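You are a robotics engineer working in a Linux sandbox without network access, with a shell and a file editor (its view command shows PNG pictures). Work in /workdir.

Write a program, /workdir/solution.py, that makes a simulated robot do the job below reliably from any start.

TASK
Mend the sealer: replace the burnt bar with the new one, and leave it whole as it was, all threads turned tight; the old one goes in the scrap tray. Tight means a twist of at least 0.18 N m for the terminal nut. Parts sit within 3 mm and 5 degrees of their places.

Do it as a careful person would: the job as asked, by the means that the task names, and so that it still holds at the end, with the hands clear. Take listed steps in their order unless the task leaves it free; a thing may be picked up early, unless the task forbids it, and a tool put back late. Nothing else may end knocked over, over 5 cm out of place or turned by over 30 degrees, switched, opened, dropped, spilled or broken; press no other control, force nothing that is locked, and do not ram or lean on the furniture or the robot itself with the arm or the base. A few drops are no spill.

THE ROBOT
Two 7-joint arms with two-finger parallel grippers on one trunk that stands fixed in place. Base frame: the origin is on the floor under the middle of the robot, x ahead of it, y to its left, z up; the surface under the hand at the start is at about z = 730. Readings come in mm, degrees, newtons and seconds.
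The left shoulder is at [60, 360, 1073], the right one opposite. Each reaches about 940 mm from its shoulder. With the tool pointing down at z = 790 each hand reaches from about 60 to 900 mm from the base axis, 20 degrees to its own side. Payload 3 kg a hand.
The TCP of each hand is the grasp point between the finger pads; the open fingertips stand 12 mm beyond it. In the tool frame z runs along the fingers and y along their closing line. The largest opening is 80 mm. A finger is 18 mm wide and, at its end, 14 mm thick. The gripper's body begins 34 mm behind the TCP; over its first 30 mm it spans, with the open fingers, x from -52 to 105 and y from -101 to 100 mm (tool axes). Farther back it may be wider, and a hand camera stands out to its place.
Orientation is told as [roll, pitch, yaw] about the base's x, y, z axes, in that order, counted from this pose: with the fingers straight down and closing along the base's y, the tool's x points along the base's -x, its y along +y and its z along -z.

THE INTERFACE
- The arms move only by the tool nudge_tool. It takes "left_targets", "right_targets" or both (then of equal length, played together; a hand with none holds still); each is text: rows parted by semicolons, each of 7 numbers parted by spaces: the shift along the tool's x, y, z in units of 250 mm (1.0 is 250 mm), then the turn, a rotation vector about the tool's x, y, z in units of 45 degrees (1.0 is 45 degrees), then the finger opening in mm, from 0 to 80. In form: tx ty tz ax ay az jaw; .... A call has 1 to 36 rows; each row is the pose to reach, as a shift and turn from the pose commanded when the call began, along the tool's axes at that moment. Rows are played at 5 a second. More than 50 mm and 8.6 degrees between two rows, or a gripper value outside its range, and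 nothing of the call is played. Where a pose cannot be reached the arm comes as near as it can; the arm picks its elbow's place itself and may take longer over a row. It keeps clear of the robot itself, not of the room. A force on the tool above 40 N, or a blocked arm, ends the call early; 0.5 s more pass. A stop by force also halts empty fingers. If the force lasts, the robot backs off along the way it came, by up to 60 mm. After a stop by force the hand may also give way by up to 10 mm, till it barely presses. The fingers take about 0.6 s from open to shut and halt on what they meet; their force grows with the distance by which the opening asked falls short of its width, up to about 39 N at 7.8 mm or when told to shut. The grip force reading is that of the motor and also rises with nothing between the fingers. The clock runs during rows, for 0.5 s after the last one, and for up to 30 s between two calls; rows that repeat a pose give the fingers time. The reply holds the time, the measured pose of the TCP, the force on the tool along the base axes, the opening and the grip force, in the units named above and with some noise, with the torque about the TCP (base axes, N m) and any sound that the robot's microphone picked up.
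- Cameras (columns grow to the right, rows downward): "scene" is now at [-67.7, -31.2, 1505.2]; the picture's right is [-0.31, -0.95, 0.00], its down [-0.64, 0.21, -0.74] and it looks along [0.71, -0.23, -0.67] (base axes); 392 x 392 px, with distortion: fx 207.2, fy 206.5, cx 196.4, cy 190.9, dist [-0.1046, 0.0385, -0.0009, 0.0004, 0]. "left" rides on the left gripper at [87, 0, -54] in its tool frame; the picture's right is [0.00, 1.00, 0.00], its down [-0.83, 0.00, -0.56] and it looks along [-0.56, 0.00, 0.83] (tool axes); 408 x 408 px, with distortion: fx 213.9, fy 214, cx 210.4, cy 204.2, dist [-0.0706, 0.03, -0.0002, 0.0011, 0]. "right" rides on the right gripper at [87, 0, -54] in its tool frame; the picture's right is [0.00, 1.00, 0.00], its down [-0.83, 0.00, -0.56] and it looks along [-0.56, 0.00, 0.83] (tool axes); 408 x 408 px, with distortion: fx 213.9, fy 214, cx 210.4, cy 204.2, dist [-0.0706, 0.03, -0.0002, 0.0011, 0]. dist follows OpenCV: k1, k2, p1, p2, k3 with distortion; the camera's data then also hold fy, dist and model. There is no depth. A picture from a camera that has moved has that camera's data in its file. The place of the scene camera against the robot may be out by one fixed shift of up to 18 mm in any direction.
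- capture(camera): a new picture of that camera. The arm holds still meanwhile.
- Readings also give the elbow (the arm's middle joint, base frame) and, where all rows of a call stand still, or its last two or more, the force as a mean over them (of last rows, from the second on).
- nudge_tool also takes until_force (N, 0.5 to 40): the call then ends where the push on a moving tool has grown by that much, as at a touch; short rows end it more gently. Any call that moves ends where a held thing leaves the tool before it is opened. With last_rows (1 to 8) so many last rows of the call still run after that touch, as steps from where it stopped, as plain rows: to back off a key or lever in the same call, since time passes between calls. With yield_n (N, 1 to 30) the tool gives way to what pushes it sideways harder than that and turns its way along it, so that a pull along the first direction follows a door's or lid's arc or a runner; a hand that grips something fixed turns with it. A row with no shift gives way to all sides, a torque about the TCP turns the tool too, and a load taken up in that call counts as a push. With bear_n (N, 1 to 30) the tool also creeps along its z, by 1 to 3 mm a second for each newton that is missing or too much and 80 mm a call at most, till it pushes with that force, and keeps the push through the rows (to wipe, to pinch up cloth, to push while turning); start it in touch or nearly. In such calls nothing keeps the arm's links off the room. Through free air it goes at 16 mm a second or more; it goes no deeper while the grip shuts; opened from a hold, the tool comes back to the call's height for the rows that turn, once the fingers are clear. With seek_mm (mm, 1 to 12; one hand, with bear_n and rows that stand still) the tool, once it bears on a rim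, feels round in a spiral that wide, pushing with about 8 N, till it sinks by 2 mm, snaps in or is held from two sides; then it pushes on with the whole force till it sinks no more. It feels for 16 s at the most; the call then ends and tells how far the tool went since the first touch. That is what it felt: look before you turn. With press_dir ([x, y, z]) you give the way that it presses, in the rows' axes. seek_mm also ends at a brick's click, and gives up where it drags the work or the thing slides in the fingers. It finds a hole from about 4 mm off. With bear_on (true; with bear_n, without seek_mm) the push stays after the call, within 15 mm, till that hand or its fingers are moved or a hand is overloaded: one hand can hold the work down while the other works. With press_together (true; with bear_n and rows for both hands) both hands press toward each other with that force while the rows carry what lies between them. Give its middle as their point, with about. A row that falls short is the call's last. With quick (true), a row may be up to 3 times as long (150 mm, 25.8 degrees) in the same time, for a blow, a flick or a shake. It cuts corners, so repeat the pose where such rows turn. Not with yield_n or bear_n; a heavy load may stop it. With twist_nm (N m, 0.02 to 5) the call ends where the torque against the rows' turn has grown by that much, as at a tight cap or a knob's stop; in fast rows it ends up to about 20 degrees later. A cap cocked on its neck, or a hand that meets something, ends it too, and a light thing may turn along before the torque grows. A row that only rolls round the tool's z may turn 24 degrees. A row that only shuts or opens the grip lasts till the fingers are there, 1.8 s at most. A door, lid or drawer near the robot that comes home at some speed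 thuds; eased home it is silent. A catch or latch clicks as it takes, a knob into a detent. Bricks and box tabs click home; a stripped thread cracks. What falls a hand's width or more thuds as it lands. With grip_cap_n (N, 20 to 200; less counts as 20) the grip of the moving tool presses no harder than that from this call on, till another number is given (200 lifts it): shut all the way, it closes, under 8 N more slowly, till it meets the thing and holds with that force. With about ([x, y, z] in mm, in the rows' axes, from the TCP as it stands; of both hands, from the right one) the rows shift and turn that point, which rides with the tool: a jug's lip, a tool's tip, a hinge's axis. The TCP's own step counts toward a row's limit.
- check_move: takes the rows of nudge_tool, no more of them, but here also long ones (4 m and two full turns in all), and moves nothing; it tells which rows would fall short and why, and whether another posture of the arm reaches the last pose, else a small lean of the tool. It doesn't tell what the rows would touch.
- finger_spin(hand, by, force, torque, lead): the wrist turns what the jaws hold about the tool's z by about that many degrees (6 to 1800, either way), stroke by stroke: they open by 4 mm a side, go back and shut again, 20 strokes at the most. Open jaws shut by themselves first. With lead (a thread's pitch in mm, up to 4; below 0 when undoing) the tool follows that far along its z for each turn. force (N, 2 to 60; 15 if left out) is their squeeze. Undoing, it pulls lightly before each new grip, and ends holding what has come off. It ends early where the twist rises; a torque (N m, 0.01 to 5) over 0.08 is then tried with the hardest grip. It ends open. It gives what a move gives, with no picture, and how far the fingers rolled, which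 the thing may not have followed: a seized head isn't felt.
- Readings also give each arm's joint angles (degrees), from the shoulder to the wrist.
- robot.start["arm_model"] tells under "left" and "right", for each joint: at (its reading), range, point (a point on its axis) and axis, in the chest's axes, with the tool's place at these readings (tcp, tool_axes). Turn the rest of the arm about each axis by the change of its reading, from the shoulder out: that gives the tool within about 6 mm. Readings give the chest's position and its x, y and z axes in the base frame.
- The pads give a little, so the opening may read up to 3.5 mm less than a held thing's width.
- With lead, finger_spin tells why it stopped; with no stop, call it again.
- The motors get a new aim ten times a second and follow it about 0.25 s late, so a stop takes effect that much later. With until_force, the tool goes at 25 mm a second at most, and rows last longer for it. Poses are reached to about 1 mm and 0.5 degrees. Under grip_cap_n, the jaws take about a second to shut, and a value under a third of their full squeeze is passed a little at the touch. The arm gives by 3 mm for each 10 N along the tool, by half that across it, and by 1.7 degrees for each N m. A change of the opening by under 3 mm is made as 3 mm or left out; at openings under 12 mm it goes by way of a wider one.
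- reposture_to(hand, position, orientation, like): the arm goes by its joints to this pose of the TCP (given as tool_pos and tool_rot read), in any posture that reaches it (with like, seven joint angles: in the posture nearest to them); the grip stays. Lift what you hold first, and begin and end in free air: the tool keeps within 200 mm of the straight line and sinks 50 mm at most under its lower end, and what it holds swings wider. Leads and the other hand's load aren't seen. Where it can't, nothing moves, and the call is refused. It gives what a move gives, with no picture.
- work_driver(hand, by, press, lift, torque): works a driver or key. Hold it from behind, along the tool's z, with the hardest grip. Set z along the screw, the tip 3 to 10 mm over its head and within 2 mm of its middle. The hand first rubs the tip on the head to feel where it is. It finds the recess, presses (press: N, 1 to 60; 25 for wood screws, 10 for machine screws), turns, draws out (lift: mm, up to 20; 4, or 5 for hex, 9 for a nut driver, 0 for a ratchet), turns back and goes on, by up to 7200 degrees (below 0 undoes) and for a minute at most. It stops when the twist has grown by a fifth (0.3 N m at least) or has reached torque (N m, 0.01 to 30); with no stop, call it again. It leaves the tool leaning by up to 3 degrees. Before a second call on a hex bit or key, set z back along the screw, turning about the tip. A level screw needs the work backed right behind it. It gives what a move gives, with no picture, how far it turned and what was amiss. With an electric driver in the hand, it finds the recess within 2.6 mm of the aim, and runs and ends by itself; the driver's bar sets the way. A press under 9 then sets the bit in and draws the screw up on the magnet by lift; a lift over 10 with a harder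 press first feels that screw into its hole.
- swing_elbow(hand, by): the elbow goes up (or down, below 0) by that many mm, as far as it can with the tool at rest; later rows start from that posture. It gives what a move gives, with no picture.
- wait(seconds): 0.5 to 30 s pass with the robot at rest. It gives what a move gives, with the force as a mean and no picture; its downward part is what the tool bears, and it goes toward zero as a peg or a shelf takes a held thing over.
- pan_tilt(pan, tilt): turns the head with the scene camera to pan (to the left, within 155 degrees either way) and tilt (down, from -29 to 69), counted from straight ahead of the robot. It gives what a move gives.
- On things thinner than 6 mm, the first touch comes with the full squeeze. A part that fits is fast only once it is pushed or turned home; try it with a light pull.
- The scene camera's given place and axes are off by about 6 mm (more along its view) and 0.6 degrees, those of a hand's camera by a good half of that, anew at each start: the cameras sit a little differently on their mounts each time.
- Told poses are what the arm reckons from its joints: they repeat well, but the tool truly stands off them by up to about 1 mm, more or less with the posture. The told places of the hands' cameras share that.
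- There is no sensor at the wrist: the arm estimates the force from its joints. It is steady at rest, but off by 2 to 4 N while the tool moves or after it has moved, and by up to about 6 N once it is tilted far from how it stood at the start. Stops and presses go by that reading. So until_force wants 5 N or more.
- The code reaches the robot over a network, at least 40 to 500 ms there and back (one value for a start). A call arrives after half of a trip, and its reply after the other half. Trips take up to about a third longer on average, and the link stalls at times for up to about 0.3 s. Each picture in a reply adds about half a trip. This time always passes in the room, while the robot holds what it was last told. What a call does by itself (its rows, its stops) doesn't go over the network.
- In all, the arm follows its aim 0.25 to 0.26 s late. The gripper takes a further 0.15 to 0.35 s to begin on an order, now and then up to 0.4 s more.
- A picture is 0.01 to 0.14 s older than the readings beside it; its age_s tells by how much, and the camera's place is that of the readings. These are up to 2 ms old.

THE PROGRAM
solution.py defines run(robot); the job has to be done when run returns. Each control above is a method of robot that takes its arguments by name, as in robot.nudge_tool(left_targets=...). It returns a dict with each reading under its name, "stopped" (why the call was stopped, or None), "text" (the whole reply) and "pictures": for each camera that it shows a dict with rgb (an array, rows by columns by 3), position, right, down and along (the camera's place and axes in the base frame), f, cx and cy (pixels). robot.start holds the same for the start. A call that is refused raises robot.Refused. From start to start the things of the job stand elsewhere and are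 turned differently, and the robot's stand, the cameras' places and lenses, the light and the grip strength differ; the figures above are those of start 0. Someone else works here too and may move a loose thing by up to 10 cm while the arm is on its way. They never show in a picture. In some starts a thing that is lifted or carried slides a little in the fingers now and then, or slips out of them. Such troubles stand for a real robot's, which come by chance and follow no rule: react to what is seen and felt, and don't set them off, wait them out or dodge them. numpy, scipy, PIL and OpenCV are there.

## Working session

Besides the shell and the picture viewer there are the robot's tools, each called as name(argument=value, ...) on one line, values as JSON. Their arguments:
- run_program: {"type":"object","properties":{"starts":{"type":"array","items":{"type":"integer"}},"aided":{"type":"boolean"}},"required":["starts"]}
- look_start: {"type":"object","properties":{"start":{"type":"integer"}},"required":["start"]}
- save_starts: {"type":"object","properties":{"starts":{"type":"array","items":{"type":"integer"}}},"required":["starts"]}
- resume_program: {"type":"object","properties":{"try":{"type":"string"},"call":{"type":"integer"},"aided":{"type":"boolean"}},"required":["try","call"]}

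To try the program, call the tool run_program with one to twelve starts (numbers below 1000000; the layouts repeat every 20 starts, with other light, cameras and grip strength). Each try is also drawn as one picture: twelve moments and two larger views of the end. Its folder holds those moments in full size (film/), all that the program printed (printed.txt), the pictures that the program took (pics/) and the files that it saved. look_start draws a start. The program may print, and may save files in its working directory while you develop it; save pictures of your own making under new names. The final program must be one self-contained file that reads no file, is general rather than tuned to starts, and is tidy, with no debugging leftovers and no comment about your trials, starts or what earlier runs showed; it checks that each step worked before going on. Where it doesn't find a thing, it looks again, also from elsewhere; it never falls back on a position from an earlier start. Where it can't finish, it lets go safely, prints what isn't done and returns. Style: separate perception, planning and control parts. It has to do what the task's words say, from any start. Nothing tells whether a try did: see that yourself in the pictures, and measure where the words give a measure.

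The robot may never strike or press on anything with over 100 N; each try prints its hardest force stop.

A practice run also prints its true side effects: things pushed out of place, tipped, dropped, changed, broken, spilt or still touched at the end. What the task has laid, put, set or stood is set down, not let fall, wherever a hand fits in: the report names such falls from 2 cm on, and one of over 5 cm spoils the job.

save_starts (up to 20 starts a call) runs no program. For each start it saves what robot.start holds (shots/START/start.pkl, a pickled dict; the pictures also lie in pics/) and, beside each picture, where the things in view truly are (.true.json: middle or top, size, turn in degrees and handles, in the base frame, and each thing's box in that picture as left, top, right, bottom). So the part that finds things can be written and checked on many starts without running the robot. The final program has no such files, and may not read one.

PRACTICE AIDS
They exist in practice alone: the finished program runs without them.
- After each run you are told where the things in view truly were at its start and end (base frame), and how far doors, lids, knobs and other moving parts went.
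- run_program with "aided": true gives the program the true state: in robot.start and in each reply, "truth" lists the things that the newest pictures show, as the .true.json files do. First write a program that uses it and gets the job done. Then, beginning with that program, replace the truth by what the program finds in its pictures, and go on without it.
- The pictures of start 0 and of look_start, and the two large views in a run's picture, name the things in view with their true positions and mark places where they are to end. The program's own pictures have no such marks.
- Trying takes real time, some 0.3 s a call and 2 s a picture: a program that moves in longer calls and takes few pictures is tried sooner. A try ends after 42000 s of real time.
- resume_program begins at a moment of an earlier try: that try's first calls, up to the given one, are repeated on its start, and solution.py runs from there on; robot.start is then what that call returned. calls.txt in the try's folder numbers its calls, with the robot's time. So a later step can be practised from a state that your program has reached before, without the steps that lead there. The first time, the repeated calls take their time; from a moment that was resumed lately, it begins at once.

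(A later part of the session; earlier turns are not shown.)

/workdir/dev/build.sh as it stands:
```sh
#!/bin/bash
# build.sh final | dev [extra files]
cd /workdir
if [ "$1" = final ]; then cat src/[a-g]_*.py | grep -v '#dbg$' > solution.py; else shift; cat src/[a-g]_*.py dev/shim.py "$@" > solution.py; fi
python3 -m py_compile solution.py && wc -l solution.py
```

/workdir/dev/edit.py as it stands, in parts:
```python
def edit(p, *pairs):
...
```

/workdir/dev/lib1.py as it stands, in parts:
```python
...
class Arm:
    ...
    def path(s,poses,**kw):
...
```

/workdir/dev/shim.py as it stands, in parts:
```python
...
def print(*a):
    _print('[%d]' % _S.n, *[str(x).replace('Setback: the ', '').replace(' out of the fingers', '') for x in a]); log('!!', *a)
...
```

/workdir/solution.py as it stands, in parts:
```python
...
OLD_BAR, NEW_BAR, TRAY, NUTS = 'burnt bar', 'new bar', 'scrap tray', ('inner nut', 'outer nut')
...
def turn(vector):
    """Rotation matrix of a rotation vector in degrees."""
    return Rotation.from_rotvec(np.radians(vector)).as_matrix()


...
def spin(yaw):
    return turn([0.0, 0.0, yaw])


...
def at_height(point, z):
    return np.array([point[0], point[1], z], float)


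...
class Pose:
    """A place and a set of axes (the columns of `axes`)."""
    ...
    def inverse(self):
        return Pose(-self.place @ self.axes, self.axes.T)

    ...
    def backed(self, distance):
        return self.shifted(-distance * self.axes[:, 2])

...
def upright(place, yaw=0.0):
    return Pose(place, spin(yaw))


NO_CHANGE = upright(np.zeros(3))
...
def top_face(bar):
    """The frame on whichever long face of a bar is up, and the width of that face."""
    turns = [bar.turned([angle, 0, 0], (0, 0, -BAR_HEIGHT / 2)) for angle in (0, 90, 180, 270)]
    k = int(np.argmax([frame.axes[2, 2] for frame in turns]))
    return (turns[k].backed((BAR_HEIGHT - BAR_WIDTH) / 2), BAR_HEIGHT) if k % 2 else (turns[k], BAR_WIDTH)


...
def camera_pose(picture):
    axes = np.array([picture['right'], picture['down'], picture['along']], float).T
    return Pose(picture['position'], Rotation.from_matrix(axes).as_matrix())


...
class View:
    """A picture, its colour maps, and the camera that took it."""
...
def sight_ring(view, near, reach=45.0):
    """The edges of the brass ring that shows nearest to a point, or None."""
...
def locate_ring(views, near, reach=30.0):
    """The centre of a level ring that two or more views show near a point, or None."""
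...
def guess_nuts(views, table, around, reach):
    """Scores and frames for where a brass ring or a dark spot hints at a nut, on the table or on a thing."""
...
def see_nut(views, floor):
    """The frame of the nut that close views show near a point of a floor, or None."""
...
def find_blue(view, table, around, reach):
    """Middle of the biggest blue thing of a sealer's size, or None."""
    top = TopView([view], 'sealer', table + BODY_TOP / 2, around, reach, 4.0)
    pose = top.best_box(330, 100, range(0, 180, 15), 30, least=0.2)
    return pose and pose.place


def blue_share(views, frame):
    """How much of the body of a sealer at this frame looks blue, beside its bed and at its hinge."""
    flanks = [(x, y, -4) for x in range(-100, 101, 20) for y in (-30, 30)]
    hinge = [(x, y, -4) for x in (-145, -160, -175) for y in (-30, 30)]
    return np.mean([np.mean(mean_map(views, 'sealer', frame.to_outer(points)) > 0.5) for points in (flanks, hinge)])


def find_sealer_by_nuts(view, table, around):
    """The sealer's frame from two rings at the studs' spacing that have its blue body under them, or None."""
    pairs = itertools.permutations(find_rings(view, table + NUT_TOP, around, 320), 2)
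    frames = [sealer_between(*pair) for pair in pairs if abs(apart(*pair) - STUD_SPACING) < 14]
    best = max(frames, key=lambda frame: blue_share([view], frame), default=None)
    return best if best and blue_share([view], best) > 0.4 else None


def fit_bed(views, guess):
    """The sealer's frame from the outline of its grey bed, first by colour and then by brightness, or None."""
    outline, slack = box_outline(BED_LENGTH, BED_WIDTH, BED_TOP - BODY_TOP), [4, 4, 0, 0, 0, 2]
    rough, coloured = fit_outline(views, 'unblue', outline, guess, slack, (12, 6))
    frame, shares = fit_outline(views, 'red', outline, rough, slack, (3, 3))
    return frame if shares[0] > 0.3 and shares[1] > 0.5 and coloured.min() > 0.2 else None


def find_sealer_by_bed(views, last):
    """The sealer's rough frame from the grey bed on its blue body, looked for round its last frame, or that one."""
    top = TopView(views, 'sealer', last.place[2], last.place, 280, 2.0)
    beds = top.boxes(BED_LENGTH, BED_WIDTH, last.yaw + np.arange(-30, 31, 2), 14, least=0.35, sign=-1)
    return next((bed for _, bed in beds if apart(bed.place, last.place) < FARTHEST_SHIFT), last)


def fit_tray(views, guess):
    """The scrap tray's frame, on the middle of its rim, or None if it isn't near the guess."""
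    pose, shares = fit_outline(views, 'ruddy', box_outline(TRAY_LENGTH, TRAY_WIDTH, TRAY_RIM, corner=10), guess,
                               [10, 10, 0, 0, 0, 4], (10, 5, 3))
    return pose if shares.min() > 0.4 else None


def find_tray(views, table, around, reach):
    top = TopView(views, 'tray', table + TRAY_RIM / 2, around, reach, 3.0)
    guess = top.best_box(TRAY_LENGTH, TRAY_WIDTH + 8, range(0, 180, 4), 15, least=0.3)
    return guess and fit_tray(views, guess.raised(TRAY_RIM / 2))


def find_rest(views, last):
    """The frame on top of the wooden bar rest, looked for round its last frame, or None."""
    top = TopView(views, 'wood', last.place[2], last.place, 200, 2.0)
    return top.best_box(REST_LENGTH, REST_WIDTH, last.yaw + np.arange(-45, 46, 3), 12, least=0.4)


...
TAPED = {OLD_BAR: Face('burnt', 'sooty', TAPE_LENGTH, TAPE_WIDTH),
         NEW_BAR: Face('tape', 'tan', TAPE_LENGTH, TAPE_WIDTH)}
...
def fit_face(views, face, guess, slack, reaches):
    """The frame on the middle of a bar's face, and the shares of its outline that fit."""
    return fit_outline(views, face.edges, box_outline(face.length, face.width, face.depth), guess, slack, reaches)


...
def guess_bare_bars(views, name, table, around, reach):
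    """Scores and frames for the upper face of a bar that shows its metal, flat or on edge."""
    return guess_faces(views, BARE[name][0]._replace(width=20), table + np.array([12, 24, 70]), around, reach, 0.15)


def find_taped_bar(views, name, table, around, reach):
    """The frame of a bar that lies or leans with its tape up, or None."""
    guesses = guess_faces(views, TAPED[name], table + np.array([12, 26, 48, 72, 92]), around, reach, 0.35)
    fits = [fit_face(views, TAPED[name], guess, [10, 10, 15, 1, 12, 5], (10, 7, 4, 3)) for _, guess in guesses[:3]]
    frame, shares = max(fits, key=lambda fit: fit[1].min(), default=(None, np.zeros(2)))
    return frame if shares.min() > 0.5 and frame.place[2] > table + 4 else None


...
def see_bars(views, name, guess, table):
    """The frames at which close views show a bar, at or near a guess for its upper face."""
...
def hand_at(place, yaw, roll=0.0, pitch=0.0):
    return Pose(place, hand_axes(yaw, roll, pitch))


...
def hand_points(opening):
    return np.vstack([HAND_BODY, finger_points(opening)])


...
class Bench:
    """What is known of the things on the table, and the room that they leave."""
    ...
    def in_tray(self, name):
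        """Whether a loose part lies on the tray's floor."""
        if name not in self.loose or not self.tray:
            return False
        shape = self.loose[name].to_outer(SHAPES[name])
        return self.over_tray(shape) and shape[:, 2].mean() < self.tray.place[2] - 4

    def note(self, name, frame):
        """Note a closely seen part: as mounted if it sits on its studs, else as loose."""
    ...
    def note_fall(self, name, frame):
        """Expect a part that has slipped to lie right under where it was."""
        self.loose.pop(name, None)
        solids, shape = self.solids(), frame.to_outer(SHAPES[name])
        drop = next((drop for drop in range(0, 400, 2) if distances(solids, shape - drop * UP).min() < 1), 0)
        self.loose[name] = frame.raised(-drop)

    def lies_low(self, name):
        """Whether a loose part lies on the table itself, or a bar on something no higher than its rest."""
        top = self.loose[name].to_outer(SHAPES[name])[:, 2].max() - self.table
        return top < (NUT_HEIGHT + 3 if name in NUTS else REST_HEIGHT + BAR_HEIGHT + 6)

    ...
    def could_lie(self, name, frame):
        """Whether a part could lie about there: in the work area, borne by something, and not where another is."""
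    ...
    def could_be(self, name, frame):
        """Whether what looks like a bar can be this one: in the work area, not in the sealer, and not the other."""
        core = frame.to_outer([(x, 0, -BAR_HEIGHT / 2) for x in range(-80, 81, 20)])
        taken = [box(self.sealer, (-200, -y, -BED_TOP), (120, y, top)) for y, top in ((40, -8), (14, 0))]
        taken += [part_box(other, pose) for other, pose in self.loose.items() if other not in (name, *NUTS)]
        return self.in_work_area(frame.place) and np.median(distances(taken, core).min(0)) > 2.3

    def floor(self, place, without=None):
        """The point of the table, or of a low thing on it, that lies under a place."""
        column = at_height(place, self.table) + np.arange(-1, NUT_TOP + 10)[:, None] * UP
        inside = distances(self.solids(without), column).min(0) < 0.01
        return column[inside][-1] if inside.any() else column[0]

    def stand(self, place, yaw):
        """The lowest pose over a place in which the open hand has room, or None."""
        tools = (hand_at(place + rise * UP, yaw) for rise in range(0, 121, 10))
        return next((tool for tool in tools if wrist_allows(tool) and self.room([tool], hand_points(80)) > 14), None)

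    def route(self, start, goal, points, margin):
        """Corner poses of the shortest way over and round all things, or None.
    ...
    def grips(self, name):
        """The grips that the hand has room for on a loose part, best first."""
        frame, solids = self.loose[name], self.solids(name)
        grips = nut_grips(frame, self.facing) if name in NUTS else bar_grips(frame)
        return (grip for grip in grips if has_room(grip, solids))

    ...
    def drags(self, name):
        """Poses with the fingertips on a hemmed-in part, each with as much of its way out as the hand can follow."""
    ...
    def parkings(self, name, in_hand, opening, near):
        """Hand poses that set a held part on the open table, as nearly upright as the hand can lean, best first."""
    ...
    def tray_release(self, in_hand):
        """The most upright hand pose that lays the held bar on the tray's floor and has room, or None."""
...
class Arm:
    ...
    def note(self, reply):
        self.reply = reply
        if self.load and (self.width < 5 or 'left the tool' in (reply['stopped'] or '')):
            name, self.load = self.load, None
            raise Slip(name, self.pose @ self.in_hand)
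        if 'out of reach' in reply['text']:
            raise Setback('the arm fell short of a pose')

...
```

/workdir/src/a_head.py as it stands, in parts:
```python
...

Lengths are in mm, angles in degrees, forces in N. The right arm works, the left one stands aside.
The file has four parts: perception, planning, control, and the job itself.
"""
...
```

```bash
cd /workdir && cat src/c_find.py src/d_plan.py | grep -v '#dbg$' | grep -n -E '^\s*(#|""")|^def |^class |^    def ' | cut -c1-135
```

```text
3:def find_rings(view, z, around, reach):
4:    """Centres of the nuts' brass rings that show on the plane at height z, clearest first."""
8:def fit_ring(view, centre, height_slack):
13:def sight_ring(view, near, reach=45.0):
14:    """The edges of the brass ring that shows nearest to a point, or None."""
22:def locate_ring(views, near, reach=30.0):
23:    """The centre of a level ring that two or more views show near a point, or None."""
26:    def misfit(values):
35:def find_dark_spots(views, z, around, reach):
36:    """Scores and places of the dark spots of a nut's size that the views show at height z."""
48:def guess_nuts(views, table, around, reach):
49:    """Scores and frames for where a brass ring or a dark spot hints at a nut, on the table or on a thing."""
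58:def nut_attitudes(floor):
59:    """Frames of a nut that rests on a point: on either face, leaning on its boss, or on its rim."""
65:def match_nut(views, floor, reach):
66:    """Score and frame of the nut that best explains close views of the level ground round a point."""
86:def see_nut(views, floor):
87:    """The frame of the nut that close views show near a point of a floor, or None."""
95:def calibrate(sightings, centres):
96:    """Adjust the hand camera's mount and the nuts' centres together, so that all sightings agree.
100:    """
101:    def moved(values, k):
104:    def misfit(values):
112:def sealer_between(inner, outer):
113:    """The sealer's frame: on the middle of its bed, x from the hinge toward the free end."""
117:def find_blue(view, table, around, reach):
118:    """Middle of the biggest blue thing of a sealer's size, or None."""
124:def blue_share(views, frame):
125:    """How much of the body of a sealer at this frame looks blue, beside its bed and at its hinge."""
131:def find_sealer_by_nuts(view, table, around):
132:    """The sealer's frame from two rings at the studs' spacing that have its blue body under them, or None."""
139:def fit_bed(views, guess):
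140:    """The sealer's frame from the outline of its grey bed, first by colour and then by brightness, or None."""
147:def find_sealer_by_bed(views, last):
148:    """The sealer's rough frame from the grey bed on its blue body, looked for round its last frame, or that one."""
154:def fit_tray(views, guess):
155:    """The scrap tray's frame, on the middle of its rim, or None if it isn't near the guess."""
161:def find_tray(views, table, around, reach):
167:def find_rest(views, last):
168:    """The frame on top of the wooden bar rest, looked for round its last frame, or None."""
173:# A face of a bar: the map that shows it, the map in which its edges are sharpest, its size, and how far
174:# down the bar's flanks look the same.
183:def fit_face(views, face, guess, slack, reaches):
184:    """The frame on the middle of a bar's face, and the shares of its outline that fit."""
188:def guess_faces(views, face, heights, around, reach, least):
189:    """Scores and frames for where a level face may be at one of the heights, the likeliest first."""
195:def guess_bare_bars(views, name, table, around, reach):
196:    """Scores and frames for the upper face of a bar that shows its metal, flat or on edge."""
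200:def find_taped_bar(views, name, table, around, reach):
201:    """The frame of a bar that lies or leans with its tape up, or None."""
208:def standing_out(views, face, frame):
209:    """By how much more the views look like a face at its frame than just beside it."""
210:    def likeness(*offsets):
217:def hole_depth(views, frame):
218:    """By how much the darker of the two places for a flat bar's holes is darker than the metal round it."""
219:    def brightness(x, width):
224:def bar_under(views, name, face, width):
225:    """The frame of a bar that has a bare face of this width up, and whether a hole or its tape bears that out."""
234:def fit_bar(views, name, guess, table):
235:    """A bar's frame from close views along it, given the rough frame of the face that is up, or None."""
250:def see_bars(views, name, guess, table):
251:    """The frames at which close views show a bar, at or near a guess for its upper face."""
252:    def guesses():
260:# ============================================================================ planning
262:def yaw_range(place):
263:    """The yaws that the right wrist can take over a place."""
268:def hand_at(place, yaw, roll=0.0, pitch=0.0):
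272:def hand_angles(tool):
273:    """Yaw, roll and pitch of a tool pose, the yaw counted the way the wrist winds."""
278:def wrist_allows(tool):
283:def line(start, goal, step, angle_step):
284:    """Evenly spaced tool poses from just after `start` to `goal`."""
292:def box_surface(low, high, spacing):
308:def finger_points(opening):
315:def hand_points(opening):
324:def bar_grips(bar):
325:    """Grips on a loose bar, the most upright and central first. Toward its ends only deep ones will hold."""
334:def nut_grips(nut, facing):
335:    """Grips on a loose nut, first the plainest of those from which leaning the hand turns it most upright."""
336:    def cost(choice):
351:def plain_grips(name, frame, slack):
352:    """A few upright grips with room to spare: where one of them fits, a part is easy to take."""
361:def presses(name, frame):
362:    """Poses with the fingertips on top of a part, the most upright and central first."""
372:def held_squarely(name, in_hand):
373:    """Whether a part sits between the fingers well enough to be put in its place."""
378:def middle_of(name, frame):
382:def box(frame, low, high):
387:def part_box(name, frame):
391:def distances(boxes, points):
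392:    """Each point's distance (columns) from each box (rows); below zero inside it."""
399:def has_room(grip, solids):
400:    """Whether the hand can come in to a grip and shut without touching any of the boxes."""
401:    def clear(points, margin, *backings):
407:def alike(one, other):
408:    """Whether two hand poses put the fingers in about the same places."""
412:class Bench:
413:    """What is known of the things on the table, and the room that they leave."""
415:    def __init__(self):
421:    def stud(self, k, height=NUT_TOP):
422:        """A point on the axis of the inner (0) or outer (1) stud, so high over the table."""
426:    def front(self):
427:        """The level direction from the sealer toward the robot."""
432:    def facing(self):
433:        """The yaw of a hand that faces the sealer."""
437:    def middle(self):
440:    def aligned(self, frame):
441:        """The frame of a long thing, turned end for end if need be, so that it points the sealer's way."""
444:    def over_tray(self, points):
448:    def settled(self, bar):
449:        """A bar's frame, laid exactly on the table or the tray's floor if it was seen to lie about so."""
456:    def in_tray(self, name):
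457:        """Whether a loose part lies on the tray's floor."""
463:    def note(self, name, frame):
464:        """Note a closely seen part: as mounted if it sits on its studs, else as loose."""
477:    def note_fall(self, name, frame):
478:        """Expect a part that has slipped to lie right under where it was."""
484:    def lies_low(self, name):
485:        """Whether a loose part lies on the table itself, or a bar on something no higher than its rest."""
489:    def _sealer_boxes(self):
490:        """The sealer with what is mounted on it, its raised press arm, its leaflet, and the next workplace."""
503:    def boxes(self, without=None):
504:        """All things on the table as boxes, but for one loose part."""
516:    def solids(self, without=None):
519:    def room(self, tools, points, without=None):
520:        """The least distance that points fixed to the tool keep from all things at these poses."""
524:    def in_work_area(self, place):
528:    def could_lie(self, name, frame):
529:        """Whether a part could lie about there: in the work area, borne by something, and not where another is."""
538:    def could_be(self, name, frame):
539:        """Whether what looks like a bar can be this one: in the work area, not in the sealer, and not the other."""
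545:    def floor(self, place, without=None):
546:        """The point of the table, or of a low thing on it, that lies under a place."""
551:    def stand(self, place, yaw):
552:        """The lowest pose over a place in which the open hand has room, or None."""
556:    def route(self, start, goal, points, margin):
557:        """Corner poses of the shortest way over and round all things, or None.
560:        """
587:    def grips(self, name):
588:        """The grips that the hand has room for on a loose part, best first."""
593:    def way_out(self, name):
594:        """The moves by which a hemmed-in part can slide over the table till a plain grip has room. May be empty."""
623:    def drags(self, name):
624:        """Poses with the fingertips on a hemmed-in part, each with as much of its way out as the hand can follow."""
632:    def parkings(self, name, in_hand, opening, near):
633:        """Hand poses that set a held part on the open table, as nearly upright as the hand can lean, best first."""
656:    def tray_release(self, in_hand):
657:        """The most upright hand pose that lays the held bar on the tray's floor and has room, or None."""
669:    def stroke_range(self, k):
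670:        """The yaws between which the hand can swing over a stud: the press arm hems in the inner one."""
677:    def nut_yaw(self, k):
678:        """The hand's yaw for lifting a nut off a stud and for setting it on."""
```

```bash
cd /workdir && python3 - <<'E'
from PIL import Image, ImageDraw
W=Image.new('RGB',(408*4,408*2))
for i,n in enumerate(['146','151','319','321','326','330','334','348']):
    im=Image.open(f'/workdir/runs/043_start110/pics/{n}_right.png').convert('RGB'); ImageDraw.Draw(im).text((5,5),n,fill='yellow')
    W.paste(im,((i%4)*408,(i//4)*408))
W.save('/workdir/v/a.png')
E
```

```text
(no output)
```

View /workdir/v/a.png

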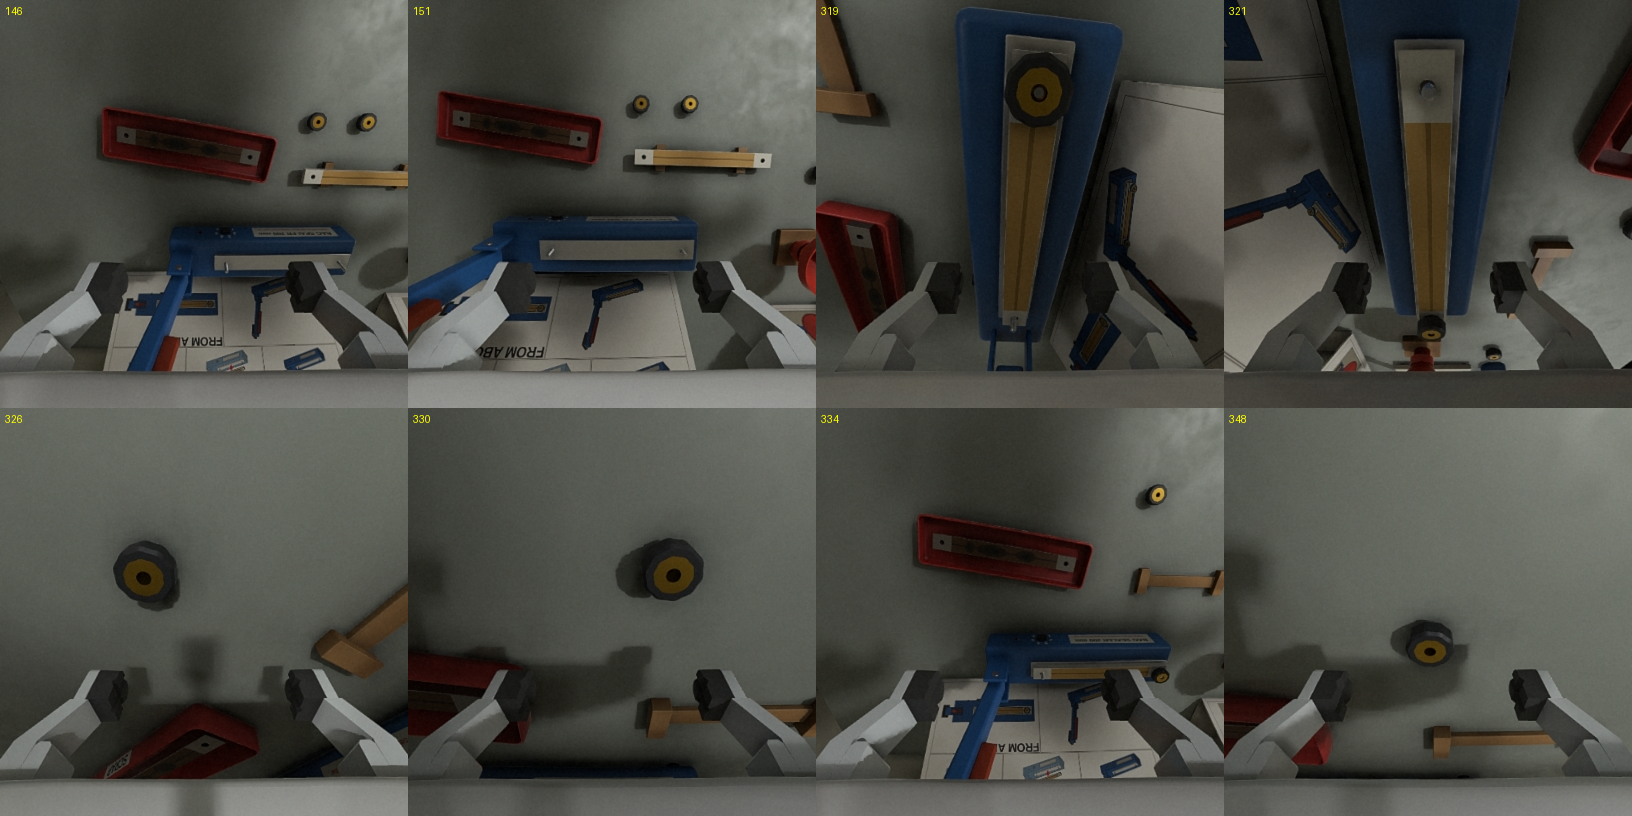

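```bash
cd /workdir && cat > /tmp/fz.py <<'E'
import sys, glob, json, time, traceback, collections, itertools, warnings
sys.path.insert(0,'/workdir')
import numpy as np
from PIL import Image
from solution import *
import solution as S
seed=int(sys.argv[1]); rng=np.random.default_rng(seed)
runs=sorted(glob.glob('/workdir/runs/04[123]_start*'))
def load(f):
    j=json.load(open(f[:-4]+'.json')); j['rgb']=np.array(Image.open(f).convert('RGB'))
    cam=camera_pose(j)
    mount=Pose([87,0,-54],Rotation.from_matrix(np.array([[0,1,0],[-.83,0,-.56],[-.56,0,.83]]).T).as_matrix())
    return View(j,NO_CHANGE,cam@mount.inverse(),rng.uniform(0,80))
def rpose(wild):
    p=[rng.uniform(250,850),rng.uniform(-600,200),730+rng.uniform(5,100)]
    ax=Rotation.random(random_state=rng).as_matrix() if wild else spin(rng.uniform(-180,180))@turn([rng.choice([0,0,90,180]),rng.uniform(-15,15)*(rng.random()<.4),0])
    return Pose(p,ax)
errs=collections.Counter(); n=collections.Counter(); t0=time.time()
def T(name,fn):
    n[name]+=1
    try: return fn()
    except Setback: pass
    except Exception as e:
        tb=traceback.extract_tb(e.__traceback__); w=[x for x in tb if 'solution' in x.filename][-1:]
        errs[(name,type(e).__name__,str(e)[:70],w and (w[0].name,w[0].lineno).__str__())]+=1
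while time.time()-t0<400:
    fs=sorted(glob.glob(rng.choice(runs)+'/pics/*right.png')); i=rng.integers(len(fs)-3)
    views=[load(f) for f in fs[i:i+rng.integers(1,4)]]
    g=rpose(rng.random()<.3)
    if rng.random()<.6:
        c=views[0].camera; d=c.axes[:,2]; g=Pose(c.place+d*(g.place[2]-c.place[2])/min(d[2],-.2)+[*rng.normal(0,25,2),0],g.axes)
    name=rng.choice([OLD_BAR,NEW_BAR]); u=upright(g.place,g.yaw)
    T('sight_ring',lambda:sight_ring(views[0],g.place)); T('locate_ring',lambda:locate_ring(views,g.place))
    T('guess_nuts',lambda:guess_nuts(views,730,g.place,300)); T('see_nut',lambda:see_nut(views,at_height(g.place,730)))
    T('by_nuts',lambda:find_sealer_by_nuts(views[0],730,g.place[:2])); T('find_blue',lambda:find_blue(views[0],730,g.place[:2],450))
    T('fit_bed',lambda:fit_bed(views,u)); T('by_bed',lambda:find_sealer_by_bed(views,u)); T('blue',lambda:blue_share(views,u))
    T('fit_tray',lambda:fit_tray(views,u)); T('find_tray',lambda:find_tray(views,730,g.place,450)); T('rest',lambda:find_rest(views,u))
    T('bare',lambda:guess_bare_bars(views,name,730,g.place,300)); T('taped',lambda:find_taped_bar(views,name,730,g.place,400))
    T('see_bars',lambda:list(see_bars(views,name,top_face(g)[0],730)))
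    T('fit_face',lambda:fit_face(views[:1],TAPED[NEW_BAR],g,[4,1,3,3,4,1],(24,10,4,3)))
    b=Bench(); b.sealer=upright([688,-145,794],90); b.tray=upright([rng.uniform(480,575),rng.uniform(-400,-285),752],rng.uniform(75,110)); b.rest=upright([520,-40,742],90)
    b.mounted=set(x for x in (OLD_BAR,)+NUTS if rng.random()<.3)
    for x in (OLD_BAR,NEW_BAR)+NUTS:
        if x not in b.mounted: T('note_fall',lambda:b.note_fall(x,rpose(rng.random()<.3))) if rng.random()<.5 else T('note',lambda:b.note(x,rpose(rng.random()<.3)))
    x=rng.choice(list(b.loose))
    gr=T('grips',lambda:list(itertools.islice(b.grips(x),3))); T('drags',lambda:list(itertools.islice(b.drags(x),2)))
    T('could',lambda:(b.could_lie(x,g),b.could_be(name,g),b.in_tray(x),b.lies_low(x),b.floor(g.place),b.stand(g.place,rng.uniform(-180,180))))
    if gr:
        ih=gr[0].tool.inverse()@b.loose[x]
        T('park',lambda:list(itertools.islice(b.parkings(x,ih,40,gr[0].tool.place),2))); T('release',lambda:b.tray_release(ih))
        T('route',lambda:b.route(gr[0].tool.backed(28),hand_at([500,-100,1000],0),hand_points(60),12.0))
print(seed,n['see_bars'],n['route'],dict(errs))
E
nproc; for s in 1 2 3 4; do OMP_NUM_THREADS=1 OPENBLAS_NUM_THREADS=1 timeout 560 python3 /tmp/fz.py $s > /tmp/fz$s.out 2>&1 & done; wait; tail -n 6 /tmp/fz?.out | cut -c1-900
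```

```text
2
==> /tmp/fz1.out <==
1 30 22 {}

==> /tmp/fz2.out <==
2 30 21 {}

==> /tmp/fz3.out <==
3 31 26 {}

==> /tmp/fz4.out <==
4 26 22 {}
```

```bash
cd /workdir && python3 - <<'E'
import sys; sys.path.insert(0,'dev')
from edit import edit
edit('a_head.py',("""Lengths are in mm, angles in degrees, forces in N. The right arm works, the left one stands aside.
The file has four parts: perception, planning, control, and the job itself.""",
"""The right arm does the work; the left one only helps to turn over a bar that has fallen on its face.
Lengths are in mm, angles in degrees, forces in N.
The file has four parts: perception, planning, control, and the job itself."""))
E
dev/build.sh final && cp solution.py dev/final_b.py && diff dev/final_a.py dev/final_b.py; python3 -c "
import solution as S
b=S.Bench(); print(b.in_tray(S.OLD_BAR))"; grep -n -A6 "def in_tray" solution.py
```

```text
1845 solution.py
4c4,5
< Lengths are in mm, angles in degrees, forces in N. The right arm works, the left one stands aside.
---
> The right arm does the work; the left one only helps to turn over a bar that has fallen on its face.
> Lengths are in mm, angles in degrees, forces in N.
False
861:    def in_tray(self, name):
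862-        """Whether a loose part lies on the tray's floor."""
863-        if name not in self.loose or not self.tray:
864-            return False
865-        shape = self.loose[name].to_outer(SHAPES[name])
866-        return self.over_tray(shape) and shape[:, 2].mean() < self.tray.place[2] - 4
867-
```

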